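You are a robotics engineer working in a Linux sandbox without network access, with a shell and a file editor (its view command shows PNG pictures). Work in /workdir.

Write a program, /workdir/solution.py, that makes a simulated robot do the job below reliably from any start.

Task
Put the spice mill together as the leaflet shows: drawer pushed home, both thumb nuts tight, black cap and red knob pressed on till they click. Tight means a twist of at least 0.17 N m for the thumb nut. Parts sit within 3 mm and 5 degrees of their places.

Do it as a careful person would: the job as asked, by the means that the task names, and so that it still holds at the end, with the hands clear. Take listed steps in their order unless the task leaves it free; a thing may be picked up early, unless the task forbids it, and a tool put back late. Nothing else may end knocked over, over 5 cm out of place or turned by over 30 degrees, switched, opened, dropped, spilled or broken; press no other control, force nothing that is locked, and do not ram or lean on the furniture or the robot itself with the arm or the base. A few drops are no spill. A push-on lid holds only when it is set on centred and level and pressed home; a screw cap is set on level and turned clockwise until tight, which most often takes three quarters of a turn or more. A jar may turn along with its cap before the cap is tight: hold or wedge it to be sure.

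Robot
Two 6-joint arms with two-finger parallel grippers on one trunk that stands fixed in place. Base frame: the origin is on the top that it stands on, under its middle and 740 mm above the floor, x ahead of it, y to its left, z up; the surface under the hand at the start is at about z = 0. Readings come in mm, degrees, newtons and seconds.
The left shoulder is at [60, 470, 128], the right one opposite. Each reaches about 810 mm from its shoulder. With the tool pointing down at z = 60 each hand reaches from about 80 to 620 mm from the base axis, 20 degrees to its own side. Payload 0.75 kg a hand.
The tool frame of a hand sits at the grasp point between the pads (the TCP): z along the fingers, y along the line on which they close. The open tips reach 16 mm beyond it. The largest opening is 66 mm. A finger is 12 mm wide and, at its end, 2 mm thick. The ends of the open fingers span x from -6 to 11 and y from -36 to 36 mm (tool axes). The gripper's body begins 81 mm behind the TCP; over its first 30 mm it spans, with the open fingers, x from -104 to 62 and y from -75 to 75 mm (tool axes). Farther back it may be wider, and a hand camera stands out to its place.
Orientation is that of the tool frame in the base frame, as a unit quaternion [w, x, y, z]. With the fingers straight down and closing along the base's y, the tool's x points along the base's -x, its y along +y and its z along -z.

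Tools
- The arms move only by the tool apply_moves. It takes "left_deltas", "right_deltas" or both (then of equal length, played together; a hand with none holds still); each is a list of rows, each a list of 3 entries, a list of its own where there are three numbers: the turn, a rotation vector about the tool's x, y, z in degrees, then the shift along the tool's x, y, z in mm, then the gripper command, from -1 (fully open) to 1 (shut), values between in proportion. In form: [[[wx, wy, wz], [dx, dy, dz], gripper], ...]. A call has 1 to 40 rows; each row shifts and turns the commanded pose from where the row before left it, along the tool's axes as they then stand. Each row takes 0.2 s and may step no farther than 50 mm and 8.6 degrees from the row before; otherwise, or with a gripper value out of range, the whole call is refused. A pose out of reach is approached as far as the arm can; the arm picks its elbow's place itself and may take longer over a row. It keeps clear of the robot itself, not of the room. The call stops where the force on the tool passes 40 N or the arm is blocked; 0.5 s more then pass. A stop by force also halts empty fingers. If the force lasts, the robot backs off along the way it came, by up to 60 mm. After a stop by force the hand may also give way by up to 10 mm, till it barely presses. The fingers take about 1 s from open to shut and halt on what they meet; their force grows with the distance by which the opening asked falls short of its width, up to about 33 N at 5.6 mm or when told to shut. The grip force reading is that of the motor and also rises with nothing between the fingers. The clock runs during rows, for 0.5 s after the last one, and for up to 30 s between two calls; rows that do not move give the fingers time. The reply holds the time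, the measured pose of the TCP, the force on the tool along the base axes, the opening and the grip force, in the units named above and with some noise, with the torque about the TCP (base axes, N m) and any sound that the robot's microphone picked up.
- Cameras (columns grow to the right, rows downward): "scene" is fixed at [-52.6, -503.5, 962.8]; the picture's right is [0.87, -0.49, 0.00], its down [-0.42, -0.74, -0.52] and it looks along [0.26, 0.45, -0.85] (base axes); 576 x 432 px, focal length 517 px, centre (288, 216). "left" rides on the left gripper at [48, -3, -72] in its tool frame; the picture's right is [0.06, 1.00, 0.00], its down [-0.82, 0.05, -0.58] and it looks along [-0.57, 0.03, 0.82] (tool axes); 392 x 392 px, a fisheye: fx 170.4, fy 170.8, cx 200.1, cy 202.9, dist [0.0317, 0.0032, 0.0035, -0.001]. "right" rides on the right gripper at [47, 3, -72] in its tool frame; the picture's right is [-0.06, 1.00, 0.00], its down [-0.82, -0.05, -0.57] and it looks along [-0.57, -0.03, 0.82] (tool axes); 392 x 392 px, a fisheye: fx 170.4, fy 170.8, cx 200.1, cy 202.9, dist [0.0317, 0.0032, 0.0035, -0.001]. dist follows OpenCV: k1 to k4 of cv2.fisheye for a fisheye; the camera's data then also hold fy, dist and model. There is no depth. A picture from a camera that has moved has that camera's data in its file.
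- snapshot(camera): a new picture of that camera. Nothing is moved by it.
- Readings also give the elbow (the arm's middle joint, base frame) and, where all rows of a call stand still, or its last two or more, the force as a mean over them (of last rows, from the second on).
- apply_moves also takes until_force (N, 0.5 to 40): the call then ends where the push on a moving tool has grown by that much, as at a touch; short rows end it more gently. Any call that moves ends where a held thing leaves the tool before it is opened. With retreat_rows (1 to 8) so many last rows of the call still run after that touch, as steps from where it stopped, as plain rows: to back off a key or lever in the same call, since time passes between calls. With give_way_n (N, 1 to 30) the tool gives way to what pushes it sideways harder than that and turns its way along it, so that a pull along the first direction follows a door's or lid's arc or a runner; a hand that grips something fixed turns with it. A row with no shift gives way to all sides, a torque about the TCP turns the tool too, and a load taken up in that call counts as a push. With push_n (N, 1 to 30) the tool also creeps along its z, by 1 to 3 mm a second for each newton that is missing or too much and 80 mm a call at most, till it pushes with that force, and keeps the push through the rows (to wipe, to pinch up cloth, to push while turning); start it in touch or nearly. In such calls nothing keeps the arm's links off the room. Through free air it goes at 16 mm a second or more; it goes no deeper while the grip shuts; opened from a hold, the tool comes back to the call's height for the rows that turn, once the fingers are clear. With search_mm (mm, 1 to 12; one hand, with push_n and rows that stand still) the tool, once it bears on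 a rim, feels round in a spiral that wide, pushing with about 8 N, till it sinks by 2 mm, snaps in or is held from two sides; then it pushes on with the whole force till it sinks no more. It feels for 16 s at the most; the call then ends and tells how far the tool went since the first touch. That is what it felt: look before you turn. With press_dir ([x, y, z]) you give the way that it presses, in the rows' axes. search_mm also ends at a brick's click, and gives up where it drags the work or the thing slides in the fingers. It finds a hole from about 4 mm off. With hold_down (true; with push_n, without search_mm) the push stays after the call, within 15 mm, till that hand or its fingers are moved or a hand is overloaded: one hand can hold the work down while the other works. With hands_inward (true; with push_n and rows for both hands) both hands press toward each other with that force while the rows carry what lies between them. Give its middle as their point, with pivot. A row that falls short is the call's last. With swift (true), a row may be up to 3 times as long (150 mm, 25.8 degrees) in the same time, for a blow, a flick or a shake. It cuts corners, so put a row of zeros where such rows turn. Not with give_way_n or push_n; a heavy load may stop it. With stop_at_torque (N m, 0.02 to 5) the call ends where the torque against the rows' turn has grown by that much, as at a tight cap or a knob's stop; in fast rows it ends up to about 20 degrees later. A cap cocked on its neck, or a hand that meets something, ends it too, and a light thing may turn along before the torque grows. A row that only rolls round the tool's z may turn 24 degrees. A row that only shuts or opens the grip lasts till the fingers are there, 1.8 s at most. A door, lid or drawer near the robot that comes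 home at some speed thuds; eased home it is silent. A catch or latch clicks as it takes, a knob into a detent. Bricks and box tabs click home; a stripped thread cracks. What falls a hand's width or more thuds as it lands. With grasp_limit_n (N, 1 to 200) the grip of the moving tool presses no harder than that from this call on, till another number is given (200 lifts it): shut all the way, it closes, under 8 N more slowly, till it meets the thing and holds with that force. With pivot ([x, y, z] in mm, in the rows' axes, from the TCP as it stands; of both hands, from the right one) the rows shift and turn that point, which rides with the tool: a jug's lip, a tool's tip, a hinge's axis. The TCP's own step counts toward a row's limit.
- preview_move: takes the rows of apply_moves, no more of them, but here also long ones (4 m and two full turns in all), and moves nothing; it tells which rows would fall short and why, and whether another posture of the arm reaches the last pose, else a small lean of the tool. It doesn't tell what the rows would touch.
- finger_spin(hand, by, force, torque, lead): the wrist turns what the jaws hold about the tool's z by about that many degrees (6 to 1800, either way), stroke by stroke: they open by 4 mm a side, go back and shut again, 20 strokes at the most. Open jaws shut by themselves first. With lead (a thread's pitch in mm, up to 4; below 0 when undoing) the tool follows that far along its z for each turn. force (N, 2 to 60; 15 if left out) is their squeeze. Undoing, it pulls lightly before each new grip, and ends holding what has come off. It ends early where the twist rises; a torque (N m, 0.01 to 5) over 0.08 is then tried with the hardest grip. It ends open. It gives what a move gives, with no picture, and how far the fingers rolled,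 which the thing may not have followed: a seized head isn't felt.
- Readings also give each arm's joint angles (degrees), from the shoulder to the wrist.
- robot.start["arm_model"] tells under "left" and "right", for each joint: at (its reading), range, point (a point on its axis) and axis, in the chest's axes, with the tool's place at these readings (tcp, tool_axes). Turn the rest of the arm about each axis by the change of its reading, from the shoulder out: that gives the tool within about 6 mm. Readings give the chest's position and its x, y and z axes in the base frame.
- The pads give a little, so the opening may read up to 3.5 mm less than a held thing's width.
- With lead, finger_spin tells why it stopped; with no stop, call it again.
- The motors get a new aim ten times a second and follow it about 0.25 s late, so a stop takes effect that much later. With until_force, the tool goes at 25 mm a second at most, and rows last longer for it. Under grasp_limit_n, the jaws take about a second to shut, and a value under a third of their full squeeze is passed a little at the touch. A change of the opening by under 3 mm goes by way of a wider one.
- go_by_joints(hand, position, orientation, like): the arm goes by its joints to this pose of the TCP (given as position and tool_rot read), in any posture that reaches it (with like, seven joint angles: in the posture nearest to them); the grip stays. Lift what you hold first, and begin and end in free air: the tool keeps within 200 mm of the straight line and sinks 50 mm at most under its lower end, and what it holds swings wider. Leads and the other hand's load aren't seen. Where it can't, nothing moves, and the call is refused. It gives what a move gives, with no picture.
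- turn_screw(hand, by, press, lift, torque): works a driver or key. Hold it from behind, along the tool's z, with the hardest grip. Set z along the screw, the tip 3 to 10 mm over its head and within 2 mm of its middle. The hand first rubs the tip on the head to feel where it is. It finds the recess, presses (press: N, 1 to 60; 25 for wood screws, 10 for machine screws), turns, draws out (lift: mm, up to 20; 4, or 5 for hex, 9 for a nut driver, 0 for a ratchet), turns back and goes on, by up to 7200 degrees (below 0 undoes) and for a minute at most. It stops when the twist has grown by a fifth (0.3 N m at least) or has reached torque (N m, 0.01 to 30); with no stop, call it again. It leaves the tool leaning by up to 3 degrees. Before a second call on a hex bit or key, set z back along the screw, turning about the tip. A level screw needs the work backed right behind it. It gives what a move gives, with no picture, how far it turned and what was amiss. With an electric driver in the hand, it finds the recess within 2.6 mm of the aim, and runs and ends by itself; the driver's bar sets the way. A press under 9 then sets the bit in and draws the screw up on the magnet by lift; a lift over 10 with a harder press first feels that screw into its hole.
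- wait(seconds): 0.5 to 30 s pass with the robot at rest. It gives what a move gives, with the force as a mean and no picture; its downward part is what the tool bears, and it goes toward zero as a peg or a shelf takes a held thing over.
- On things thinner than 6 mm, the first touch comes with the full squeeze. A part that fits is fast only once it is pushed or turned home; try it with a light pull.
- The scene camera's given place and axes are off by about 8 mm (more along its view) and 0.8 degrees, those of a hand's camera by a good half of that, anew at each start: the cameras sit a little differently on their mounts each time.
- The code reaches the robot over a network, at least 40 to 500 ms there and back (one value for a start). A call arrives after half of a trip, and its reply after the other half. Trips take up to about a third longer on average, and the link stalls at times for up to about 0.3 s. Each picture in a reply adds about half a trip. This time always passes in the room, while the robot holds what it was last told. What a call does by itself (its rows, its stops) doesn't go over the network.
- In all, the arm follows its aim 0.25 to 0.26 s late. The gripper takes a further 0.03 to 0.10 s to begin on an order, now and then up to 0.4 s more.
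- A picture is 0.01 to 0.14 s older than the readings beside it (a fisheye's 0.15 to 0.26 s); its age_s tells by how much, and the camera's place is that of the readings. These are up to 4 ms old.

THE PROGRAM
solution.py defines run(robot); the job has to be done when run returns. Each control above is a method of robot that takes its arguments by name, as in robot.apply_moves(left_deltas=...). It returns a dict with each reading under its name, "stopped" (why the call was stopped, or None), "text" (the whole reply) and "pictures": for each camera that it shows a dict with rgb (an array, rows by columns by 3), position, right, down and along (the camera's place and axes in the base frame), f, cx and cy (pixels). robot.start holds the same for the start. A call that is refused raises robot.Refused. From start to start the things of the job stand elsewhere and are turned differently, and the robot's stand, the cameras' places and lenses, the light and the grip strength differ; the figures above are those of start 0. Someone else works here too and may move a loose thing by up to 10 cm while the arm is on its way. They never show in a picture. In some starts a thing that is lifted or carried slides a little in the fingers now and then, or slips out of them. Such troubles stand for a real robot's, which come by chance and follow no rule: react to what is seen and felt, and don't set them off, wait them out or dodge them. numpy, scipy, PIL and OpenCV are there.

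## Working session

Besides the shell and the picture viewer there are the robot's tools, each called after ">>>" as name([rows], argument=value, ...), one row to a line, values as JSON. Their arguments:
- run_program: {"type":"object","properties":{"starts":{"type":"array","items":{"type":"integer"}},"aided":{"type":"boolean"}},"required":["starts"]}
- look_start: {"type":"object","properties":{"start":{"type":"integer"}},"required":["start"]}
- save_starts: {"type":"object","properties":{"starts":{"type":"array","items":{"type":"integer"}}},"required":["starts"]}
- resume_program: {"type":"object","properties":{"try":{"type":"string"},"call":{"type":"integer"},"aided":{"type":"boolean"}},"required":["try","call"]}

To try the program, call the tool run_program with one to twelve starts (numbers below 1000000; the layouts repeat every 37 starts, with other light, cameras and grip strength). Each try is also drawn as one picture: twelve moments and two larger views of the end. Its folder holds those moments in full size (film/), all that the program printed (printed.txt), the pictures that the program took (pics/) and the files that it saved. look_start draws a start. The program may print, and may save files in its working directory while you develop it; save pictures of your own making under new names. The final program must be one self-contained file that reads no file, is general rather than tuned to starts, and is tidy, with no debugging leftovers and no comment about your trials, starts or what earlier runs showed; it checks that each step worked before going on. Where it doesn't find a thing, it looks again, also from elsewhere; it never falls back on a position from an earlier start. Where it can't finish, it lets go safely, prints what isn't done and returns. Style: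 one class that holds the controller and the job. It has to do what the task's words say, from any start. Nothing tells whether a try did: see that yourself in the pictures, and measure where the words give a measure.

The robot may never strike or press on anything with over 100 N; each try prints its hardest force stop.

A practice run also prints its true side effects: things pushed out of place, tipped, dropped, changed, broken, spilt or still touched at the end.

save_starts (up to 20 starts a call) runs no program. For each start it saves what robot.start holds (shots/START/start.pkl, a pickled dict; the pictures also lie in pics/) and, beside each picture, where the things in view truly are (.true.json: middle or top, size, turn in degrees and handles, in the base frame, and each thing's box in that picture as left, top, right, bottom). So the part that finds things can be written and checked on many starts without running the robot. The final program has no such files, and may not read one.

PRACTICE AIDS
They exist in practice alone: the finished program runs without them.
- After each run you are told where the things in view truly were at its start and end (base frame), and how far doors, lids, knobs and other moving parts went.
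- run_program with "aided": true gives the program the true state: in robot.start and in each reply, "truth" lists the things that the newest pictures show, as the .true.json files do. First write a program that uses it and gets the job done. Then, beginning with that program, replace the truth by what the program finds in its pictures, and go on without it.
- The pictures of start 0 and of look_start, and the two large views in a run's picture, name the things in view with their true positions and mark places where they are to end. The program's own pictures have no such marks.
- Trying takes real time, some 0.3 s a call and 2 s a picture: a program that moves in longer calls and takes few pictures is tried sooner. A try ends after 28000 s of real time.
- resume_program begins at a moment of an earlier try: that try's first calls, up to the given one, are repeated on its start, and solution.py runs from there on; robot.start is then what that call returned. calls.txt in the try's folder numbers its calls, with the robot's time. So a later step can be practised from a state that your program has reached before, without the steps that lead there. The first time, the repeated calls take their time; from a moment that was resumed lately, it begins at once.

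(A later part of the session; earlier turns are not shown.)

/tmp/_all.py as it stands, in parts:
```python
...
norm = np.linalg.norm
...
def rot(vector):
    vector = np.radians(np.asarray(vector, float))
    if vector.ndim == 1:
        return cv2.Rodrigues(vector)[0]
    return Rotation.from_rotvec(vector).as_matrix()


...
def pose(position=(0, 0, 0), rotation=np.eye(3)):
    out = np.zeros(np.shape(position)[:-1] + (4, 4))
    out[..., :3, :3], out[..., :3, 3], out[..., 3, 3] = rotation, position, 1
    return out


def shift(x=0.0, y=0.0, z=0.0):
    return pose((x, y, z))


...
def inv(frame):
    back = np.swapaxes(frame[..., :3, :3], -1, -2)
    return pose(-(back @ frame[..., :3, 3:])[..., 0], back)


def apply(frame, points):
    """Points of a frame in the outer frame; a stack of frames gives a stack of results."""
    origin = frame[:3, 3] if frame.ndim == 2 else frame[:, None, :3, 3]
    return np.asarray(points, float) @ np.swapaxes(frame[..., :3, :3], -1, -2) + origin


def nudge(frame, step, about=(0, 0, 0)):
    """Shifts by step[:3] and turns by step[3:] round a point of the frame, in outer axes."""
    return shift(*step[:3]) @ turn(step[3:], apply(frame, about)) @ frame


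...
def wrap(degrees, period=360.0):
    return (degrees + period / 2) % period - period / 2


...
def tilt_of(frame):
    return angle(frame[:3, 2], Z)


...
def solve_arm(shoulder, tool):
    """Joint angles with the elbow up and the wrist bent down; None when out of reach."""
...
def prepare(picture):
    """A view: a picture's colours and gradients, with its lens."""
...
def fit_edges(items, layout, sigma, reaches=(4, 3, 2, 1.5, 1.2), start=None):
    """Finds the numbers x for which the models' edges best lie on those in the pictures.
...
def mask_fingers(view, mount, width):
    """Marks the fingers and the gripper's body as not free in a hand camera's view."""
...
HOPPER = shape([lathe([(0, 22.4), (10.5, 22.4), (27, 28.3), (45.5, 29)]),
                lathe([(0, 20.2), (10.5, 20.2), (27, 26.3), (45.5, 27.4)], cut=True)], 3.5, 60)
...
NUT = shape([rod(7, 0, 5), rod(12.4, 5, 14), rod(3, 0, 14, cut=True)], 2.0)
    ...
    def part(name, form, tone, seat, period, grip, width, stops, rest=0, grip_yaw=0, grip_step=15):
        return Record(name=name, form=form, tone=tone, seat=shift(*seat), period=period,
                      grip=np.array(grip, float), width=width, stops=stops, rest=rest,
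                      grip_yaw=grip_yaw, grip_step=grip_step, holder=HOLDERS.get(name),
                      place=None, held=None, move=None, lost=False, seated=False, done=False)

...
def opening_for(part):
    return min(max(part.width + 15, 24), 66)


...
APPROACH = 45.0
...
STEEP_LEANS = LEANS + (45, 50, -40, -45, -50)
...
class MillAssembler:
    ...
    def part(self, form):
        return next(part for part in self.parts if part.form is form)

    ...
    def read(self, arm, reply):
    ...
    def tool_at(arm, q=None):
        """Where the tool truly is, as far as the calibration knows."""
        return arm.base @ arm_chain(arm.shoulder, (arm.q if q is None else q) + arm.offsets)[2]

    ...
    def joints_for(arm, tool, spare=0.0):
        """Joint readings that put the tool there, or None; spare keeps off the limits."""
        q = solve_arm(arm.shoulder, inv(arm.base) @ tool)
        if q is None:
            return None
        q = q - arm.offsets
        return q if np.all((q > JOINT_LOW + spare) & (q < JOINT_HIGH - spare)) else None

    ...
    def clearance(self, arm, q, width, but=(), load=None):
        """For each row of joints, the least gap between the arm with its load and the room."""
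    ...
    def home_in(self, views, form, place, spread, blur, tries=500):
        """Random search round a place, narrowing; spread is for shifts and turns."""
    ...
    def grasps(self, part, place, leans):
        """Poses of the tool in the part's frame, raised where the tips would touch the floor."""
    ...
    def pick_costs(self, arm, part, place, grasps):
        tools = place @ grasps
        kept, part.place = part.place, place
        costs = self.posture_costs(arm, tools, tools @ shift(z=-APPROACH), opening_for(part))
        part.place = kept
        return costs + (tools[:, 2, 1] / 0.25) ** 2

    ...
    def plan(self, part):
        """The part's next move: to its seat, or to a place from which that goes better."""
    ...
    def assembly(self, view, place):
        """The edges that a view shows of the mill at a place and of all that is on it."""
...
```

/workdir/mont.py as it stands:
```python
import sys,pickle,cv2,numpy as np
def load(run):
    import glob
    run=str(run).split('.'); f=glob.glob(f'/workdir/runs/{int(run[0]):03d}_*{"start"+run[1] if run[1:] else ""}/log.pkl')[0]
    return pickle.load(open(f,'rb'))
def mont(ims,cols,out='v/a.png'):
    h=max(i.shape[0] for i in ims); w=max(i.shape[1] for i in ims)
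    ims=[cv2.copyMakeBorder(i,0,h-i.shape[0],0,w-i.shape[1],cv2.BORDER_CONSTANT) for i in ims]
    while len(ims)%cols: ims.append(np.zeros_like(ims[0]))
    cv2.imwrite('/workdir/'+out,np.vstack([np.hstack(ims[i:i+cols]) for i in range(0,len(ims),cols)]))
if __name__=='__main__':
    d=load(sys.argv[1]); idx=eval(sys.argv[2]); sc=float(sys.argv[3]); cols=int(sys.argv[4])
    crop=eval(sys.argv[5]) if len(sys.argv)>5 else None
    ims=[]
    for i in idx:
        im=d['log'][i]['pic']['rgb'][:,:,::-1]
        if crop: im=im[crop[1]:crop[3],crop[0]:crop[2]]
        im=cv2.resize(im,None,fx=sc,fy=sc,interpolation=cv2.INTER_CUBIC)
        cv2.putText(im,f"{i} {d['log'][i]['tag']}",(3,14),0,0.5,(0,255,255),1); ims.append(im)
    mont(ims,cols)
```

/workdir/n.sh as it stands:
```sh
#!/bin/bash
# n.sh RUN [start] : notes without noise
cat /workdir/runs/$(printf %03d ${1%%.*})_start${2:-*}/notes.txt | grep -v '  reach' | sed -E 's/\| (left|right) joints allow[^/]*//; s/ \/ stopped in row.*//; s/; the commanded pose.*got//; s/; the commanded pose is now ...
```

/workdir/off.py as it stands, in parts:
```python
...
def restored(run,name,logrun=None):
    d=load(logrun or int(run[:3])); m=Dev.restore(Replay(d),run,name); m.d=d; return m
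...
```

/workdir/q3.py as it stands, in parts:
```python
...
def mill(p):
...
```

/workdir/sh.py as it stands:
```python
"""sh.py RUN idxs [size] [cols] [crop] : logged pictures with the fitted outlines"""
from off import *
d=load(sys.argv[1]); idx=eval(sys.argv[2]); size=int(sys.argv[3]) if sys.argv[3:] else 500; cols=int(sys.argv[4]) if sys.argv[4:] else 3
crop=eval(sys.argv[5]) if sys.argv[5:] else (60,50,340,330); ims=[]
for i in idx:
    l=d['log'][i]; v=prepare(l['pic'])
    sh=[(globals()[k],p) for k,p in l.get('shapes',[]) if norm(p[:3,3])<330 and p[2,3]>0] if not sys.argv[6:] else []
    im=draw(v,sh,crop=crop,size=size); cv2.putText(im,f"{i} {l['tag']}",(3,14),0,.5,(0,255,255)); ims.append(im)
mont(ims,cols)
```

```bash
cd /workdir && W=170 ./n.sh 33 5 | sed -n '/CHECKPOINT 2/,/CHECKPOINT 3/p'; W=170 ./n.sh 33 5 | grep "thumb nut" | head -8
```

```text
CHECKPOINT 2 167
===== spindle
167 p61 258s plan 0.20 left True -0.00
170 p62 266s spindle check 0.22 @[392.5 287.7 61.8] t0.5 err[ 8. 2. -5.] T0 y7
174 p63 270s spindle check 0.28 @[392.5 287.9 61.5] t0.1 err[ 9. 2. -6.] T0 y7
175 p63 271s close_in [-0.13 0.37 1.15]
177 p64 272s spindle check 0.31 @[392.5 288.3 62.1] t0.4 err[ 8. 2. -5.] T0 y6
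178 p64 274s spindle shut 7.00 @[392.5 288.3 62.1] t0.4 err[ 8. 2. -5.] T0 y6
180 p65 276s spindle held 0.26 held[ 2.7 0.1 10.7] ax[-0.3 0.1] 
182 p66 282s spindle measure 0.23 0.46 [ 5.38 0.75 50.39] [-0.44 -3.21 0.06] held[ 3.4 0.1 11.2] ax[-3.5 -0. ] true[ 1.5 1.1 173. ] y-5 t0
189 p67 290s wide 0.19 0.20 0.31
189 p67 290s spindle measure 0.19 0.48 [4.45 0.46 0.27] [ 0.83 -2.23 0.09] held[ 4. 0. 11.1] ax[-5.7 0.5] true[ -0.1 -1.2 160. ] y-4 t3
193 p68 294s wide 0.16 0.16 0.31
193 p68 294s spindle measure 0.16 0.45 [ 4.03 1. -0.53] [ 0.24 -2.08 0.05] held[ 4.4 -0. 11.3] ax[-7.9 0.5] true[ -1.3 -0.4 160. ] y-4 t5
197 p69 299s wide 0.15 0.17 0.31
197 p69 299s spindle measure 0.15 0.43 [ 4.55 0.03 -0.51] [ 0.33 -1.67 0.28] held[ 5. -0.1 11.3] ax[-9.8 1. ] true[ -3.1 -1.7 160. ] y-4 t8
 call 198 {'until_force': np.float64(10.988420740092499)} STOP r7: FORCE
199 p70 301s wide 0.13 0.15 0.31
199 p70 301s spindle measure 0.13 0.43 [ 4.18 -0.21 20.12] [ 0.18 -2.7 0.07] held[ 4.4 0.2 11. ] ax[-11.9 1.2] true[ -3.2 -0.7 142. ] y-4 t6
 call 200 {'push_n': 8, 'search_mm': 3} / the left tool went since the first touch: [0.1, 1.6, -3.3]
202 p71 319s wide 0.09 0.19 0.31
202 p71 319s spindle measure 0.19 0.42 [-13.18 -0.53 21.42] [-0.08 7.37 0.66] held[2.6 0.3 7.2] ax[-2.7 0.9] true[ -2.2 -0.5 142. ] y1 t7
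 call 203 {'until_force': np.float64(9.757716446627535)} STOP r4: FORCE
204 p72 321s wide 0.20 0.17 0.31
204 p72 321s spindle measure 0.20 0.43 [-12.11 -0.86 21.74] [-0.2 5.91 0.52] held[2.7 0.4 6.9] ax[-3. 1.1] true[ -3.2 -0.7 142. ] y1 t6
 call 205 {'push_n': 8, 'search_mm': 3} / the left tool went since the first touch: [0.4, 0.4, -2.3]
207 p73 339s wide 0.19 0.17 0.31
207 p73 339s spindle measure 0.19 0.42 [-14.26 -1.7 19.57] [-0.51 7.55 1.68] held[3.2 0.2 7. ] ax[-3.1 1. ] true[ -3.2 -0.7 142. ] y0 t7
 call 208 {'until_force': np.float64(9.853944638566068)} STOP r4: FORCE
209 p74 341s wide 0.17 0.17 0.31
209 p74 341s spindle measure 0.17 0.43 [-12.89 -2.13 19.7 ] [-1.05 5.97 1.32] held[3.2 0.2 6.6] ax[-3.3 0.7] true[ -3.2 -0.7 142. ] y0 t5
 call 210 {'push_n': 8, 'search_mm': 3} / the left tool went since the first touch: [-0.3, 1.8, -2.9]
212 p75 359s wide 0.16 0.23 0.31
212 p75 359s spindle measure 0.23 0.43 [-12.31 -2.92 20.23] [-1.69 5.11 1.05] held[0.6 0.3 3.6] ax[-5.6 0.4] true[ -3.2 -0.7 142. ] y1 t7
212 p75 359s TROUBLE the spindle does not go down
===== spindle
216 p76 364s spindle measure 0.24 0.43 [ 6.65 -0.26 50.41] [ 0.19 -2.79 0.98] held[1.5 0.2 3.7] ax[-8.4 0.8] true[ 3.8 -0.6 173. ] y1 t1
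223 p77 371s spindle measure 0.22 0.45 [4.94 0.42 0.78] [ 0.01 -2.7 -0.08] held[2.3 0.2 3.6] ax[-10.9 0.4] true[ 0.7 -0.1 161. ] y0 t4
227 p78 376s wide 0.17 0.22 0.31
227 p78 376s spindle measure 0.17 0.44 [ 4.84 0.5 -0.36] [ 0.14 -2.54 -0.08] held[3.1 0.1 3.4] ax[-13.6 0.7] true[ -2.2 -0.5 161. ] y-1 t7
231 p79 380s wide 0.18 0.20 0.31
231 p79 380s spindle measure 0.18 0.44 [ 4.68 0.94 -0.56] [ 0.25 -2.71 0.22] held[ 3.8 -0.1 3.3] ax[-16.1 1.1] true[ -4.2 -0.8 161. ] y0 t9
 call 232 {'until_force': np.float64(10.603123644839293)} STOP r5: FORCE
233 p80 382s wide 0.17 0.27 0.31
233 p80 382s spindle measure 0.27 0.40 [-16.23 0.98 32.43] [-0.69 8. 0.08] held[0.6 0.3 2.2] ax[-8.2 0.4] true[ -3.5 1.3 152. ] y0 t9
 call 234 {'push_n': 8, 'search_mm': 3} / the left tool went since the first touch: [-0.5, -0.4, -3.1]
236 p81 401s wide 0.20 0.25 0.31
236 p81 401s spindle measure 0.20 0.41 [-15.85 -1.19 19.29] [-1.28 7.96 -0.13] held[1.1 0.3 1.8] ax[-9.3 0.5] true[ -2.4 0.5 142. ] y0 t7
 call 237 {'until_force': np.float64(11.576843890717708)} STOP r4: FORCE
238 p82 403s wide 0.19 0.24 0.31
238 p82 403s spindle measure 0.19 0.43 [-15.02 -1.6 18.9 ] [-1.28 5.83 0.47] held[1.2 0.3 1.7] ax[-9.5 0.6] true[ -4.4 0.2 142. ] y0 t5
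 call 239 {'push_n': 8, 'search_mm': 3} / the left tool went since the first touch: [-0.3, 2.3, -3.1]
241 p83 421s wide 0.16 0.24 0.31
241 p83 421s spindle measure 0.24 0.41 [-13.08 -1.69 22.46] [-1.88 6.08 -0.61] held[-0.1 0.4 -4.6] ax[-10.7 0.4] true[ -3.4 0.3 142. ] y-1 t7
 call 242 {'until_force': np.float64(9.094636006565342)} STOP r3: FORCE
243 p84 423s spindle measure 0.25 0.41 [-12.27 -1.83 22.18] [-2.01 5.6 -0.73] held[-0.1 0.3 -4.6] ax[-10.4 0.3] true[ -2.4 0.5 142. ] y-1 t7
 call 244 {'push_n': 8, 'search_mm': 3} / the left tool went since the first touch: [0.3, 0.1, -4.5]
246 p85 441s wide 0.19 0.28 0.31
246 p85 441s spindle measure 0.28 0.43 [-11.29 -2.68 23.38] [-2.47 5.53 -0.83] held[ 0.2 0.2 -10.5] ax[-10.6 0.1] true[ -2.2 -0.5 142. ] y-3 t7
246 p85 441s TROUBLE the spindle does not go down
===== spindle
250 p86 445s spindle measure 0.26 0.45 [ 7.06 0.08 48.69] [ 0.15 -3. 0.33] held[ 1.7 0.1 -8.7] ax[-13.6 0.3] true[ 2.8 -0.7 166. ] y-1 t0
254 p87 449s spindle measure 0.22 0.44 [ 4.67 0.58 -0.19] [ 0.03 -2.09 0.23] held[ 2.3 0.1 -8.5] ax[-15.6 0.2] true[ 0.7 -0.1 156. ] y-1 t3
261 p88 457s spindle measure 0.23 0.43 [ 4.78 0.68 -1.28] [ 0.52 -2.11 0.16] held[ 2.7 0. -8.1] ax[-17.8 0.7] true[ -1.3 -0.4 156. ] y-1 t5
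266 p89 462s wide 0.22 0.25 0.31
266 p89 462s spindle measure 0.22 0.43 [ 4.78 0.73 -1.01] [ 0.23 -2.51 0.21] held[ 2.9 -0.1 -7.9] ax[-19.9 1. ] true[ -3.2 -0.7 156. ] y-1 t7
 call 267 {'until_force': np.float64(10.357454392839909)} STOP r6: FORCE
268 p90 464s wide 0.19 0.24 0.31
268 p90 464s spindle measure 0.19 0.43 [ 3.93 1.15 24.16] [ 0.58 -2.54 0.13] held[ 1.7 0. -8.6] ax[-21.5 1.2] true[ -3.2 -0.7 142. ] y-1 t5
 call 269 {'push_n': 8, 'search_mm': 3} STOP r2: it sank and bears again, or is held from two sides / the left tool went since the first touch: [0.0, 1.6, -26.5]
271 p91 474s wide 0.17 0.22 0.31
271 p91 474s spindle measure 0.17 0.39 [ 6.77 0.6 -2. ] [ 0.5 -4.75 -0.24] held[ 0.5 0.2 -8.4] ax[-22.1 0.6] true[ -0.3 -0.2 117. ] y-1 t0
275 p92 478s spindle inspect 0.29 [ 0.35 0.18 -1.06 0.13 -0.73 2.36] true[ 0.7 -0.1 117. ] y-1 t0
CHECKPOINT 3 275
77 p34 143s thumb nut first 0.24 @[ 429. -282.4 11.4] t91.0 err[ 9. -3. -1.] T90
79 p35 147s thumb nut second 0.26 @[ 428.7 -282.2 10.5] t90.7 err[ 9. -3. -1.] T90
81 p36 150s thumb nut first 0.43 @[ 410.6 -336.7 5.3] t24.6 err[13. -3. -2.] T0
83 p37 155s thumb nut second 0.45 @[ 408.4 -337.8 5.9] t2.2 err[10. -4. -1.] T0
===== thumb nut
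353 p115 571s thumb nut check 0.42 @[ 407.3 -338.4 5.6] t1.4 err[ 9. -4. -1.] T0
360 p116 578s thumb nut check 0.49 @[ 407.4 -339.1 6.3] t0.9 err[ 9. -5. -1.] T0
364 p117 582s thumb nut check 0.46 @[ 407.7 -338.9 7.2] t0.7 err[10. -5. 0.] T0
```

```bash
cd /workdir && W=170 ./n.sh 33 12 | sed -n '/CHECKPOINT 2/,$p' | head -40; echo; W=170 ./n.sh 33 13 | sed -n '/CHECKPOINT 3/,$p' | head -40
```

```text
CHECKPOINT 2 187
===== spindle
187 p62 330s plan 0.20 left True 0.00
190 p63 335s spindle check 0.17 @[371. 298.1 72.1] t1.6 err[1. 5. 5.] T0 y42
194 p64 339s spindle check 0.18 @[370.6 298.6 71.1] t2.5 err[1. 6. 4.] T0 y40
198 p65 343s spindle check 0.18 @[370.9 298.6 70.2] t2.6 err[1. 6. 3.] T0 y37
199 p65 345s close_in [ 0.67 1.68 -0.21]
201 p66 346s spindle check 0.19 @[371.1 298.4 70.1] t2.0 err[1. 5. 3.] T0 y37
202 p66 347s spindle shut 7.00 @[371.1 298.4 70.1] t2.0 err[1. 5. 3.] T0 y37
204 p67 349s spindle held 0.18 held[ 2.7 0.3 11.4] ax[ 1.2 -0.3] 
 call 205 {} STOP r9: the held thing left the tool / heard: thud
205 p67 352s TROUBLE the spindle slipped out of the fingers
===== spindle
208 p68 356s spindle first 0.03 @[325.9 171.9 41.1] t111.0 err[ 36. -55. 22.] T107 y40
214 p71 373s spindle first 0.12 @[289.4 231.2 9.2] t102.9 err[ -1. 4. -10.] T107 y40
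216 p72 378s spindle second 0.13 @[288.7 229. 14.5] t99.8 err[-1. 2. -5.] T107 y24
216 p72 378s TROUBLE no hand gets a hold of the spindle
===== spindle
218 p72 382s TROUBLE no hand gets a hold of the spindle
===== spindle
220 p72 385s TROUBLE no hand gets a hold of the spindle
===== spindle
222 p72 388s TROUBLE no hand gets a hold of the spindle
===== spindle
224 p72 390s TROUBLE no hand gets a hold of the spindle
===== spindle
224 p72 390s TROUBLE no hand gets a hold of the spindle
===== spindle
224 p72 390s TROUBLE no hand gets a hold of the spindle
END t 392.5 cpu 59 real 336 in calls 231

CHECKPOINT 3 215
===== hopper
215 p75 300s plan 9.08 left False -50.00
218 p76 306s hopper check 0.46 @[201.1 326.5 28.6] t77.4 err[-1. 2. 2.] T78
222 p77 309s hopper check 0.46 @[201.4 325.5 28.8] t77.2 err[-1. 1. 2.] T78
223 p77 311s close_in [ 0.19 0.59 -0.69]
225 p78 312s hopper check 0.48 @[201.3 325.4 29. ] t77.2 err[-1. 1. 2.] T78
226 p78 313s hopper shut 56.40 @[201.3 325.4 29. ] t77.2 err[-1. 1. 2.] T78
228 p79 315s hopper held 0.56 held[3.1 0.1 9.2] ax[43.8 -1. ] 
239 p81 331s hopper first 0.54 @[128.7 77.9 25.7] t0.9 err[1. 2. 3.] T0
241 p82 338s hopper second 0.57 @[128.8 77.9 25.4] t0.5 err[1. 2. 2.] T0
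241 p82 338s plan 0.41 right True 0.00
242 p82 344s TROUBLE no clear way for the right hand
===== hopper
242 p82 344s plan 0.41 right True 0.00
242 p82 344s TROUBLE no clear way for the right hand
===== hopper
242 p82 344s plan 0.41 right True 0.00
242 p82 344s TROUBLE no clear way for the right hand
===== hopper
242 p82 344s plan 0.41 right True 0.00
242 p82 344s TROUBLE no clear way for the right hand
===== hopper
242 p82 344s plan 0.41 right True 0.00
242 p82 344s TROUBLE no clear way for the right hand
===== hopper
242 p82 344s plan 0.41 right True 0.00
242 p82 344s TROUBLE no clear way for the right hand
===== hopper
242 p82 344s plan 0.41 right True 0.00
242 p82 344s TROUBLE no clear way for the right hand
===== hopper
242 p82 344s plan 0.41 right True 0.00
242 p82 344s TROUBLE no clear way for the right hand
END t 344.1 cpu 50 real 321 in calls 227
```

```bash
cd /workdir && for s in 0 3; do W=170 ./n.sh 33 $s | sed -n '/CHECKPOINT 8/,$p' | grep -vE "check |close_in|straddle" | tail -42; done
```

```text
547 p136 852s stance 2.24 left [ 0. 0. -1.] [-1. 0. 0.]
558 p138 869s pinched 4.70 [ 0.7 -0.9 -0.3]
560 p138 872s plan 3.42 right True -30.00
572 p141 886s crank shut 20.20 @[ 189. -207.3 20.9] t2.8 err[ 2. -2. -0.] T0 y-0
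574 p142 888s crank held 0.33 held[ 1.7 -0.5 11.2] ax[30.4 -0.4] 
576 p143 893s crank measure 0.33 0.41 [-0.06 3.44 44.52] [-0.06 1.09 -0.41] held[ 2.9 -0.6 9.9] ax[29.4 -0.2] true[ 34.9 4.6 205. ] y-1 t5
580 p144 898s crank measure 0.35 0.40 [-0.45 0.71 -2.91] [-0.07 -0.68 0.05] held[ 2.8 -0.5 9.9] ax[29.6 -0.3] true[ 35.6 0.5 187. ] y-1 t4
584 p145 902s crank measure 0.35 0.41 [ 0.57 0.62 -0.77] [ 0.05 0.07 -0.15] held[ 2.9 -0.5 9.9] ax[29.5 -0.5] true[ 35.6 0.5 188. ] y-1 t4
588 p146 907s crank measure 0.30 0.38 [1.23 0.64 0.65] [ 0.28 -0.44 0.83] held[ 2.5 -0.6 9.7] ax[30. -0.9] true[ 35.7 1.5 186. ] y0 t8
 call 589 {'until_force': np.float64(10.683408747342602)} STOP r4: FORCE
590 p147 909s crank measure 0.32 0.45 [ 0.98 -1.88 10.1 ] [-0.01 -1.14 0.79] held[ 2.3 -0.5 9.9] ax[30.5 -1. ] true[ 35.4 -1.5 169. ] y0 t8
 call 591 {'push_n': 8, 'search_mm': 3} STOP r2: it sank and bears again, or is held from two sides / the right tool went since the first touch: [0.6, 0.0, -9.0]
593 p148 915s crank measure 0.32 0.37 [-1.05 1.01 0.35] [1.33 0.1 1.71] held[ 2.8 -0.6 9.8] ax[30.3 -1. ] true[ 33.7 1.7 162. ] y1 t4
597 p149 919s crank inspect 0.38 [-0.57 0.19 0.79 0.31 -0.29 -0.07] true[ 33.8 2.7 161. ] y1 t5
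CHECKPOINT 9 597
===== red knob
597 p149 919s plan 0.63 right True 10.00
608 p152 935s red knob shut 23.10 @[ 417.8 -178.2 20.1] t1.0 err[ 3. -5. 2.] T0
610 p153 937s red knob held 0.40 held[ 3.1 -0. 10.9] ax[-10.8 0.6] 
612 p154 941s red knob measure 0.45 0.31 [ 0.42 0.65 30.29] [ 0.7 -1.15 0.9 ] held[ 3.9 -0.2 9.5] ax[-9.8 0.3] true[ 70.9 2.4 204. ] y-163 t2
616 p155 945s red knob measure 0.45 0.31 [ 1.07 -0.58 0.95] [ 0.13 -0.67 0.01] held[ 4.3 -0.1 9.1] ax[-9.4 0.4] true[ 71.9 2.3 194. ] y-164 t1
620 p156 949s red knob measure 0.46 0.32 [-0.96 -0.6 0.19] [ 0.04 -0.01 0.02] held[ 4.4 -0. 8.9] ax[-9.3 0.5] true[ 71.8 1.4 193. ] y-164 t1
624 p157 953s red knob measure 0.47 0.32 [ 0.19 -0.83 -2.87] [ 0.08 0.17 -0.07] held[4.4 0. 8.8] ax[-9.3 0.5] true[ 70.9 2.4 190. ] y-164 t1
626 p158 955s red knob measure 0.44 0.38 [ 1.38 -0.95 -2.57] [0.31 0.23 0.26] held[ 4.3 -0. 9. ] ax[-9.3 0.5] true[ 70.9 2.4 174. ] y-164 t1
 call 627 {'push_n': 9} / heard: snap
632 p159 962s red knob inspect 0.39 [-0.87 0.08 -0.75 -1.22 0.93 0.02] true[ 70.9 2.4 171. ] y-164 t5
CHECKPOINT 10 632
===== black cap
632 p159 962s plan 3.64 right True 20.00
653 p163 985s black cap shut 14.40 @[386. -38.7 7.8] t1.4 err[ 5. -3. -0.] T0
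655 p164 987s black cap held 0.58 held[ 3.8 -0.3 13.2] ax[-19.5 0.2] true[118.4 63.5 39. ] y47 t1
657 p165 990s black cap measure 0.54 0.31 [ 0.47 0.52 25.9 ] [-2.63 2.12 0.23] held[ 3.7 -0.2 13.1] ax[-22.8 0.2] true[ 3.4 0.3 203. ] y45 t1
667 p166 1001s black cap measure 0.43 0.29 [ 0.99 -0.32 -0.01] [0.28 0.77 0.25] held[ 3.7 -0.2 13.1] ax[-23.1 0.1] true[ 4.4 0.2 190. ] y45 t5
671 p167 1004s black cap measure 0.43 0.30 [ 0.6 -0.87 0.48] [0.19 0.28 0.13] held[ 3.7 -0.2 13.1] ax[-23.2 0. ] true[ 4.3 -0.8 191. ] y45 t5
681 p168 1016s black cap measure 0.47 0.29 [ 0.61 -0.52 0.37] [-0.02 -0.32 0.1 ] held[ 3.6 -0.2 13. ] ax[-23.3 -0.1] true[ 4.4 0.2 190. ] y45 t5
683 p169 1017s black cap measure 0.44 0.29 [-0.76 0.79 2.4 ] [0.5 0.6 0.15] held[ 3.7 -0.2 13. ] ax[-23.4 -0.2] true[ 3.2 -2.7 182. ] y45 t5
 call 686 {'push_n': 15} / heard: snap
691 p170 1028s black cap inspect 0.49 [-1.6 0.81 0.71 -1.27 -1.62 0.01] true[ -0.5 0.7 176. ] y41 t0
CHECKPOINT 11 691
695 p171 1037s crank inspect 0.27 [-0.81 1.11 0.57 -0.41 2.03 -0.35] true[ 33.6 0.7 161. ] y0 t4
697 p172 1041s drawer inspect 0.34 [ 0.33 -0.65 0.66 -1.36 0.17 1.14] true[ 0.9 -17.5 33. ] y0 t0
END t 1044.3 cpu 69 real 909 in calls 796
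CHECKPOINT 8 539
===== crank
539 p143 909s stance 1.69 right [-0. -0.17 -0.98] [ 0. 0.98 -0.17]
556 p145 928s pinched 16.30 [ 6. 11.9 4.7]
558 p145 930s plan 2.06 right True -20.00
569 p148 943s crank shut 20.30 @[ 512.9 -259.3 12.5] t2.2 err[-0. 2. 1.] T0 y0
571 p149 944s crank held 0.27 held[ 2.7 -0.2 10.1] ax[19. 1.2] 
573 p150 951s crank measure 0.30 0.42 [ 0.25 -0.48 38.73] [-0.38 -0.87 0.18] held[ 2.7 -0.2 10.2] ax[19.6 1.8] true[ 33.7 0.3 200. ] y0 t1
577 p151 955s crank measure 0.26 0.40 [-0.44 -0.1 1.76] [-0.05 -0.61 0.11] held[ 2.7 -0.2 10.2] ax[20.1 2.4] true[ 33.2 1.2 191. ] y0 t2
579 p152 958s crank measure 0.26 0.38 [ 0.18 -1.32 0.86] [-1.11 -0.17 -0.26] held[ 2.7 -0.2 10.2] ax[20. 2.8] true[ 34.2 -0.5 163. ] y0 t2
583 p153 961s crank inspect 0.37 [ 0.14 0.04 -1.55 -0.11 0.67 -0.29] true[ 34.2 -0.5 161. ] y0 t5
CHECKPOINT 9 583
===== red knob
583 p153 961s plan 1.51 right True 20.00
594 p156 978s red knob shut 23.40 @[ 199.8 -174. 18.6] t0.2 err[-0. 1. 1.] T0
596 p157 980s red knob held 0.51 held[ 2.5 -0. 8.6] ax[-19.2 0. ] 
598 p158 985s red knob measure 0.49 0.29 [-4.19 -0.5 27.99] [ 0.81 0.89 -0.19] held[ 2.4 -0.2 8.9] ax[-20.5 0. ] true[ 65.6 -1.4 204. ] y12 t0
602 p159 989s red knob measure 0.48 0.26 [ 1.11 -0.5 0.43] [-0.26 -0.09 0.28] held[ 2.3 -0.2 9.1] ax[-20.4 -0. ] true[ 70. 1. 196.] y12 t1
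606 p160 993s red knob measure 0.49 0.28 [0.06 0.02 0.43] [ 0.07 -0.08 0.05] held[ 2.3 -0.2 9.2] ax[-20.4 0.1] true[ 69.1 0.5 196. ] y12 t1
608 p161 995s red knob measure 0.48 0.26 [0.16 0.2 0.62] [-0.46 0.6 0.42] held[ 2.5 -0.2 8.9] ax[-20.9 0.3] true[ 70. 1. 179.] y12 t2
 call 609 {'push_n': 9} / heard: snap
614 p162 1003s red knob inspect 0.49 [-0.06 -0.47 -3.62 -0.87 4.62 -0.06] true[ 70.4 0.1 171. ] y11 t4
CHECKPOINT 10 614
===== black cap
614 p162 1003s plan 2.03 right True 10.00
625 p165 1016s black cap shut 14.30 @[ 313.4 -130.3 6.9] t2.9 err[ 1. 3. -1.] T0
627 p166 1017s black cap held 0.51 held[ 1.1 -0.4 13.3] ax[-9.6 0.3] true[-61.3 130.6 39. ] y43 t1
629 p167 1020s wide 0.34 0.36 0.53
629 p167 1020s black cap measure 0.34 0.33 [ 0.3 -0.49 24.96] [ 0.2 0.26 -0.47] held[ 1.4 -0.5 12.9] ax[-9.5 0.3] true[ -0.8 2.9 204. ] y60 t2
633 p168 1024s wide 0.34 0.28 0.53
633 p168 1024s black cap measure 0.34 0.33 [-0.45 0.02 -0.36] [-0.22 -0.12 0.16] held[ 1.5 -0.4 12.8] ax[-9.5 0.3] true[ 0. 3.4 191. ] y61 t2
635 p169 1026s black cap measure 0.41 0.35 [ 0.56 0.36 -1.5 ] [0.22 0.01 0.08] held[ 1.4 -0.5 13. ] ax[-9.5 0.3] true[ 0. 3.4 180. ] y60 t2
 call 636 {'push_n': 9} / heard: snap
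641 p170 1033s black cap inspect 0.31 [ 0.2 -1.05 -2.64 0.35 1.32 -0.07] true[ 1. 1.6 176. ] y61 t1
CHECKPOINT 11 641
645 p171 1042s crank inspect 0.34 [ 0.47 1.27 1.66 0.7 0.45 -1.55] true[ 34.6 0.8 161. ] y-1 t4
647 p172 1046s drawer inspect 0.34 [-0.74 0.27 -0.01 -0.95 -0.19 0.24] true[ -0.5 -16.3 33. ] y0 t0
END t 1050.5 cpu 70 real 901 in calls 793
```

```bash
cd /workdir && cat > tr.py <<'EOF'
"""tr.py RUN.START [idx] : truth in the mill's frame"""
from off import *
d=load(sys.argv[1]); idx=eval(sys.argv[2]) if sys.argv[2:] else [-1]
for i in idx:
    T=d['log'][i]['truth']; mill=[t for t in T if 'body' in t['name']][0]
    M=pose([*mill['centre'][:2],0],rot(Z*mill['yaw']))@shift(0,27.5)
    for t in T:
        c=apply(inv(M),t['centre'])
        if norm(c[:2])<130: print(i,t['name'],c.round(1),'yaw',round(wrap(t['yaw']-mill['yaw'])),{k:v for k,v in t.items() if k not in('name','centre','yaw','box')})
EOF
python3 tr.py 33.0 '[-2]'; python3 tr.py 33.3 '[-2]'; cat runs/033_start3/printed.txt | tail
```

```text
-2 spice mill body [  0.  -27.5  74. ] yaw 0 {'size': [140.0, 175.0, 148.0], 'tilt': 0, 'foot_top_z': [0.0, 148.0]}
-2 mill drawer [  0.9 -17.5  33. ] yaw 0 {'size': [59.0, 111.0, 36.0], 'tilt': 0, 'foot_top_z': [15.0, 51.0]}
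-2 ring burr [-0.6 -0.3 80. ] yaw 179 {'size': [48.0, 48.0, 26.0], 'tilt': 0, 'foot_top_z': [67.0, 93.0]}
-2 burr spindle [ -0.5   0.7 117. ] yaw 0 {'size': [26.0, 26.0, 121.0], 'tilt': 0, 'foot_top_z': [56.0, 178.0]}
-2 copper hopper [ -0.6  -0.3 104. ] yaw -119 {'size': [58.0, 58.0, 46.0], 'tilt': 0, 'foot_top_z': [81.0, 127.0]}
-2 mill bridge [ -0.6  -0.3 131. ] yaw 0 {'size': [108.0, 22.0, 8.0], 'tilt': 0, 'foot_top_z': [127.0, 136.0]}
-2 spacer collar [ -0.5   0.7 144. ] yaw -49 {'size': [18.0, 18.0, 18.0], 'tilt': 2, 'foot_top_z': [135.0, 154.0]}
-2 mill crank [ 33.6   0.7 161. ] yaw 0 {'size': [90.0, 21.0, 21.0], 'tilt': 4, 'foot_top_z': [148.0, 175.0]}
-2 thumb nut [-41.7   0.2 142. ] yaw -132 {'size': [25.0, 25.0, 14.0], 'tilt': 0, 'foot_top_z': [135.0, 149.0]}
-2 thumb nut [ 42.5  -0.1 142. ] yaw -134 {'size': [25.0, 25.0, 14.0], 'tilt': 0, 'foot_top_z': [135.0, 149.0]}
-2 spindle cap [ -0.5   0.7 176. ] yaw 41 {'size': [16.0, 16.0, 16.0], 'tilt': 0, 'foot_top_z': [168.0, 184.0]}
-2 crank knob [ 70.7   0.4 172. ] yaw -165 {'size': [25.0, 24.0, 36.0], 'tilt': 4, 'foot_top_z': [153.0, 191.0]}
-2 spice mill body [  0.  -27.5  74. ] yaw 0 {'size': [140.0, 175.0, 148.0], 'tilt': 0, 'foot_top_z': [0.0, 148.0]}
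-2 mill drawer [ -0.5 -16.3  33. ] yaw 0 {'size': [59.0, 111.0, 36.0], 'tilt': 0, 'foot_top_z': [15.0, 51.0]}
-2 ring burr [ 0.6  0.3 80. ] yaw -90 {'size': [48.0, 48.0, 26.0], 'tilt': 0, 'foot_top_z': [67.0, 93.0]}
-2 burr spindle [  0.1   1.2 117. ] yaw -179 {'size': [26.0, 26.0, 121.0], 'tilt': 1, 'foot_top_z': [56.0, 178.0]}
-2 copper hopper [ -0.8   0.7 104. ] yaw 25 {'size': [58.0, 58.0, 46.0], 'tilt': 0, 'foot_top_z': [81.0, 127.0]}
-2 mill bridge [  0.1   1.2 131. ] yaw 0 {'size': [108.0, 22.0, 8.0], 'tilt': 0, 'foot_top_z': [127.0, 135.0]}
-2 spacer collar [  0.1   1.2 144. ] yaw -15 {'size': [18.0, 18.0, 18.0], 'tilt': 2, 'foot_top_z': [135.0, 154.0]}
-2 mill crank [ 34.6   0.8 161. ] yaw -1 {'size': [90.0, 21.0, 21.0], 'tilt': 4, 'foot_top_z': [148.0, 175.0]}
-2 thumb nut [-41.9   0.7 142. ] yaw 106 {'size': [25.0, 25.0, 14.0], 'tilt': 0, 'foot_top_z': [135.0, 149.0]}
-2 thumb nut [ 41.8   0.2 142. ] yaw 168 {'size': [25.0, 25.0, 14.0], 'tilt': 0, 'foot_top_z': [135.0, 149.0]}
-2 spindle cap [  1.    1.6 176. ] yaw 61 {'size': [16.0, 16.0, 16.0], 'tilt': 1, 'foot_top_z': [168.0, 184.0]}
-2 crank knob [ 71.3   0.6 171. ] yaw 10 {'size': [25.0, 24.0, 36.0], 'tilt': 4, 'foot_top_z': [152.0, 190.0]}
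The spice mill is put together.
```

```bash
cd /workdir
cat > t_mill.py <<'EOF'
from off import *
def state(m,l):
    """puts m in the state that the log entry drew"""
    arm=m.arms[l['cam']=='right']; cam=l['camera']; shapes=list(l['shapes']); arm.holding=None
    k=[i for i,(n,_) in enumerate(shapes) if n=='MILL'][0]; M=cam@shapes[k][1]; m.fixtures['mill'].place=M
    for p in m.parts: p.place=None; p.seated=False
    for n,pl in shapes[:k]:
        p=[p for p in m.parts if p.form is globals()[n] and p.place is None][0]; p.place=cam@pl; s=inv(M)@p.place
        if norm((s-p.seat)[:3,3])<9 or (n=='NUT' and s[2,3]>120): p.seated=True; p.sits=s
    for n,pl in shapes[k+1:]:
        p=[p for p in m.parts if p.form is globals()[n] and p.place is None][0]; p.held=l['mount']@pl; arm.holding=p
    return arm,M
def view_at(m,l,arm):
    v=prepare(l['pic']); v.arm=arm; v.camera=l['camera']; v.width=l['read'][arm.name+'_width']; mask_fingers(v,arm.mount,v.width); return v
if __name__=='__main__':
  for s in sys.argv[2:]:
    m=restored(f'{int(sys.argv[1]):03d}_start{s}','0',f'{sys.argv[1]}.{s}'); n=bad=0; t0=time.time(); prev=None
    for i,l in enumerate(m.d['log']):
        if l['tag'] not in('measure','straddle','inspect','wide'): continue
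        arm,M=state(m,l); v=view_at(m,l,arm); back=inv(v.camera); e=m.assembly(v,M)
        def fit(guess,spread):
            f=fit_edges([(v,e,())],lambda x:[back@nudge(guess,x,e.middle)],spread*np.array([2,2,2,.5,.5,.7]),(3,2,1.5,1.2)); return f.score,nudge(guess,f.x,e.middle)
        a=fit(M,2); b=max([fit(m.home_in([v],e,M,sp*np.array([1,1,.8,.15,.15,.25]),1+sp/3)[0],2) for sp in(3,6)],key=lambda e:e[0]); n+=1
        d=apply(b[1],e.middle)-apply(M,e.middle)
        if b[0]>a[0]+.01 and norm(d)>1.5: bad+=1; print(s,i,l['tag'],arm.holding and arm.holding.name,'%.2f %.2f'%(a[0],b[0]),d)
    print(s,n,bad,round((time.time()-t0)/n,2))
EOF
python3 t_mill.py 33 0 2 3 5 12 13
```

```text
0 70 0 0.09
2 52 measure drawer 0.30 0.50 [-2.84  1.99  1.94]
2 53 measure drawer 0.26 0.47 [-2.48  1.87  2.41]
2 14 2 0.05
3 64 0 0.08
5 52 0 0.08
12 9 0 0.07
13 16 0 0.08
```

```bash
cd /workdir && python3 sh.py 33.5 64,65,66,67,69,71 500 3 "(120,110,290,280)"; for s in 0 3 13; do echo "--- $s"; W=150 ./n.sh 33 $s | sed -n '/CHECKPOINT 2/,/CHECKPOINT 3/p' | grep -E "held|call|inspect"; done
```

```text
--- 0
177 p64 273s spindle held 0.19 held[ 4.4 0.3 11.2] ax[1.8 1.4] 
179 p65 276s spindle measure 0.14 0.34 [ 0.44 -5.94 52.12] [-2.53 0.3 -0.31] held[ 3.4 0.6 10.5] ax[-1.3 1.1] true[ 2. -3.5 170. ] y-9 t1
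183 p66 280s spindle measure 0.14 0.34 [ 1.08 4.11 -0.49] [ 1.6 -0.64 0. ] held[ 2.8 0.6 10.5] ax[0.2 1.5] true[ 1. -0.5 156. ] y-9 t2
187 p67 283s spindle measure 0.12 0.34 [ 0.69 -4.29 -0.6 ] [-1.81 -0.42 0.29] held[ 3.2 0.6 10.7] ax[-1.6 1.8] true[ 1. -3.5 156. ] y-9 t0
191 p68 287s spindle measure 0.13 0.33 [-0.73 -4.38 -0.1 ] [-1.84 0.27 -0.07] held[ 3.6 0.6 10.9] ax[-3.4 1.6] true[ 1. -1.5 157. ] y-9 t2
193 p69 290s spindle measure 0.15 0.37 [ 0.19 0.8 -0.7 ] [ 0.78 0.66 -0.22] held[ 2.9 0.5 10.6] ax[-2.6 1.3] true[ 1. -1.5 118. ] y-10 t2
197 p70 294s spindle inspect 0.12 [-0.11 0.01 1.94 0.19 0.03 1.38] true[ 0. -0.5 117. ] y-10 t0
--- 3
196 p73 326s spindle held 0.23 held[ 3.5 -0.8 9.1] ax[-9.7 -1. ] 
198 p74 329s spindle measure 0.24 0.37 [-1.71 -0.29 52.01] [-0.12 0.56 -0. ] held[ 4.3 -0.7 8.6] ax[-10.4 -1.3] true[ 4.2 -0. 171. ] y-178 t1
202 p75 333s spindle measure 0.25 0.37 [-0.22 0.49 0.62] [0.02 0.22 0.24] held[ 4.2 -0.8 8.1] ax[-10.6 -1.3] true[ 3.3 -0.5 158. ] y-178 t0
204 p76 336s spindle measure 0.21 0.36 [ 1.89 -0.63 -1.03] [-0.16 -0.68 -0.48] held[ 4.3 -0.8 7.5] ax[-9.8 -1.3] true[ 2. -0.1 117. ] y-178 t1
208 p77 339s spindle inspect 0.20 [-0.11 0.78 2.78 0.41 -0.05 -3.37] true[ 0.6 0.3 117. ] y-178 t0
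--- 13
195 p69 279s spindle held 0.41 held[4.6 0.1 8.9] ax[-19. -0.6] 
197 p70 282s spindle measure 0.22 0.41 [-0.04 -2. 52.66] [-0.01 -0.75 -0.15] held[5.3 0.1 7.5] ax[-18.4 -0.6] true[ 3.2 2.1 171. ] y177 t1
201 p71 286s spindle measure 0.20 0.40 [-0.57 0.41 0.2 ] [0.09 0.68 0.16] held[5.3 0.1 7.2] ax[-18.7 -0.5] true[ 2.2 0.1 157. ] y177 t2
205 p72 289s spindle measure 0.22 0.42 [-0.59 -0.66 0.95] [-0.28 -0.04 0.04] held[5.5 0. 7. ] ax[-18.4 -0.5] true[ 3. 0.7 157. ] y177 t1
209 p73 293s spindle measure 0.19 0.42 [-0.21 0.55 0.47] [-0.05 -0.35 0.37] held[5.6 0.2 6.9] ax[-18.4 -0.4] true[ 2.2 0.1 157. ] y177 t1
211 p74 297s spindle measure 0.23 0.42 [ 2.43 -0.56 1.3 ] [-0.36 -1.07 -0.02] held[5.8 0.1 6.6] ax[-16.9 -0.4] true[ 1.4 -0.5 119. ] y177 t1
215 p75 300s spindle inspect 0.24 [-1.24 -0.03 0.25 0.02 0.44 1.13] true[ 0.8 0.3 117. ] y177 t0
```

View /workdir/v/a.png

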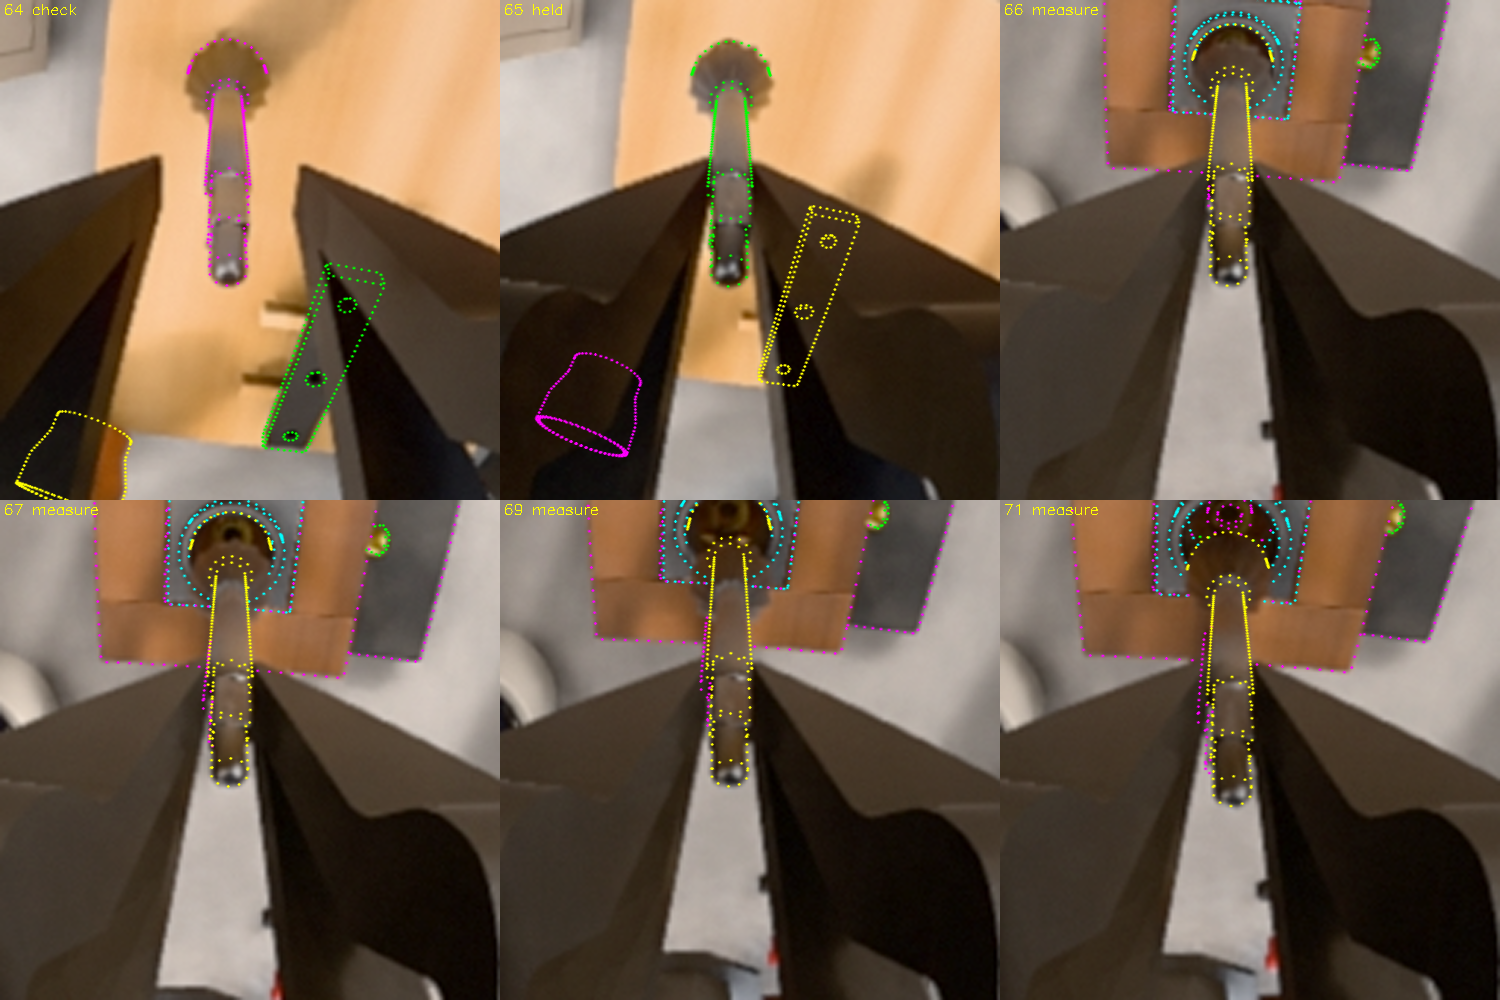

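```bash
cd /workdir && grep -l slipped runs/0[23]*/notes.txt | head -20; cat > t1.py <<'EOF'
from off import *
m=restored('033_start5','6','33.5'); m.note=lambda *a:print(*a[:2])
p=[p for p in m.parts if p.form is NUT and not p.seated][0]
print(p.place, tilt_of(p.place), m.fixtures['mill'].place[:3,3], p.seat[:3,3])
g=m.grasps(p,p.place,STEEP_LEANS); tools=p.place@g
for arm in m.arms:
    c=m.pick_costs(arm,p,p.place,g)
    for r in np.argsort(c)[:6]: print(arm.name,c[r].round(2),tools[r][:3,2],tools[r][:3,1],np.degrees(np.arcsin(-g[r][2,0])))
arm=m.arms[1]
for r in np.flatnonzero((np.abs(tools[:,2,1])<.15)&(tools[:,2,2]<-.6)):
    q=m.joints_for(arm,tools[r],3); print(tools[r][:3,2],tools[r][:3,0],tools[r][:3,3],q,solve_arm(arm.shoulder,tools[r]), None if q is None else m.clearance(arm,q[None],opening_for(p)))
for o in m.parts: 
    if o.place is not None: print(o.name,o.place[:3,3])
print(m.fixtures['crank board'].place[:3,3])
m=restored('033_start13','3','33.13'); m.note=lambda *a:print(*a[:2])
p=m.part(HOPPER); p.place=pose((128.8,77.9,2.6)); 
for arm in m.arms: m.read(arm,m.d['calls'][-8][2] if 't' in m.d['calls'][-8][2] else m.d['calls'][-9][2]); print(arm.q,m.tool_at(arm)[:3,3])
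mv=m.plan(p); tool=p.place@mv.grasp@shift(z=-APPROACH); q=m.joints_for(mv.arm,tool); print(q,tool,m.fixtures['mill'].place[:3,3],m.clearance(mv.arm,q[None],66))
EOF
python3 t1.py
```

```text
runs/033_start12/notes.txt
[[   0.03   -0.2     0.98  421.88]
 [  -0.21    0.96    0.2  -283.59]
 [  -0.98   -0.21   -0.01   10.63]
 [   0.      0.      0.      1.  ]] 90.67672961809737 [181.66 103.11   1.65] [ 42.    0.  135.5]
left inf [-0.98 -0.2   0.01] [-0.2   0.96 -0.21] -1.6918235852321843e-15
left inf [-0.98 -0.2   0.01] [-0.2   0.98  0.05] -9.069359996728892e-16
left inf [-0.98 -0.2   0.01] [-0.19  0.93  0.3 ] 2.4259846377870376e-16
left inf [-0.98 -0.2   0.01] [-0.16  0.83  0.54] 1.3265815983281273e-15
left inf [-0.98 -0.2   0.01] [-0.13  0.66  0.74] 2.4993840673369228e-15
left inf [-0.98 -0.2   0.01] [-0.08  0.45  0.89] 4.3161340618185755e-15
right inf [-0.98 -0.2   0.01] [-0.2   0.96 -0.21] -1.6918235852321843e-15
right inf [-0.98 -0.2   0.01] [-0.2   0.98  0.05] -9.069359996728892e-16
right inf [-0.98 -0.2   0.01] [-0.19  0.93  0.3 ] 2.4259846377870376e-16
right inf [-0.98 -0.2   0.01] [-0.16  0.83  0.54] 1.3265815983281273e-15
right inf [-0.98 -0.2   0.01] [-0.13  0.66  0.74] 2.4993840673369228e-15
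right inf [-0.98 -0.2   0.01] [-0.08  0.45  0.89] 4.3161340618185755e-15
[-0.76 -0.13 -0.63] [-0.61 -0.16  0.77] [ 440.97 -279.84   14.14] None [ 22.01  59.5   47.65  11.48 122.38  10.85] None
[-0.71 -0.11 -0.7 ] [-0.68 -0.17  0.71] [ 440.63 -279.95   15.  ] [ 20.98  55.04  54.1   14.53 117.74   6.37] [ 22.16  54.91  54.02  10.38 115.68  10.12] [2.33]
[-0.65 -0.1  -0.76] [-0.74 -0.18  0.65] [ 440.22 -280.07   15.81] [ 21.18  50.68  60.14  13.6  111.13   5.89] [ 22.35  50.59  59.97   9.47 109.12   9.66] [2.3]
[-0.76 -0.13 -0.63] [ 0.61  0.16 -0.77] [ 436.68 -280.97   19.55] None [  22.06   57.71   50.14   11.44  121.67 -169.26] None
[-0.71 -0.11 -0.7 ] [ 0.68  0.17 -0.71] [ 435.89 -281.15   20.  ] None [  22.23   53.23   56.33   10.37  115.04 -169.93] None
[-0.65 -0.1  -0.76] [ 0.74  0.18 -0.65] [ 435.06 -281.34   20.37] None [  22.44   48.99   62.17    9.49  108.52 -170.37] None
drawer [199.33 100.82  16.39]
ring burr [182.07 102.56  70.28]
spindle [181.22 103.21  57.09]
hopper [181.14 102.81  82.71]
bridge [181.07 102.41 129.09]
thumb nut [174.62  60.87 136.85]
thumb nut [ 421.88 -283.59   10.63]
spacer [ 363.11 -211.1    10.15]
crank [272.86 -95.02   0.78]
red knob [ 194.56 -348.83   -0.76]
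black cap [ 187.59 -231.85   -1.59]
[ 329.4  -233.67    0.  ]
[-56.    20.6  114.97 -59.59  63.48 -50.9 ] [137.32  81.28  45.21]
[ -4.98 -25.39 107.02   5.15  98.46   0.92] [ 286.92 -481.83  273.52]
plan (np.float64(0.41068246923884105), 'right', True, np.float64(-0.0))
[  81.19   42.79   49.11    4.76   88.5  -138.56] [[  0.71   0.71   0.   126.33]
 [  0.71  -0.71   0.    75.43]
 [  0.     0.    -1.    95.6 ]
 [  0.     0.     0.     1.  ]] [272.59 -32.67   1.66] [5.14]
```

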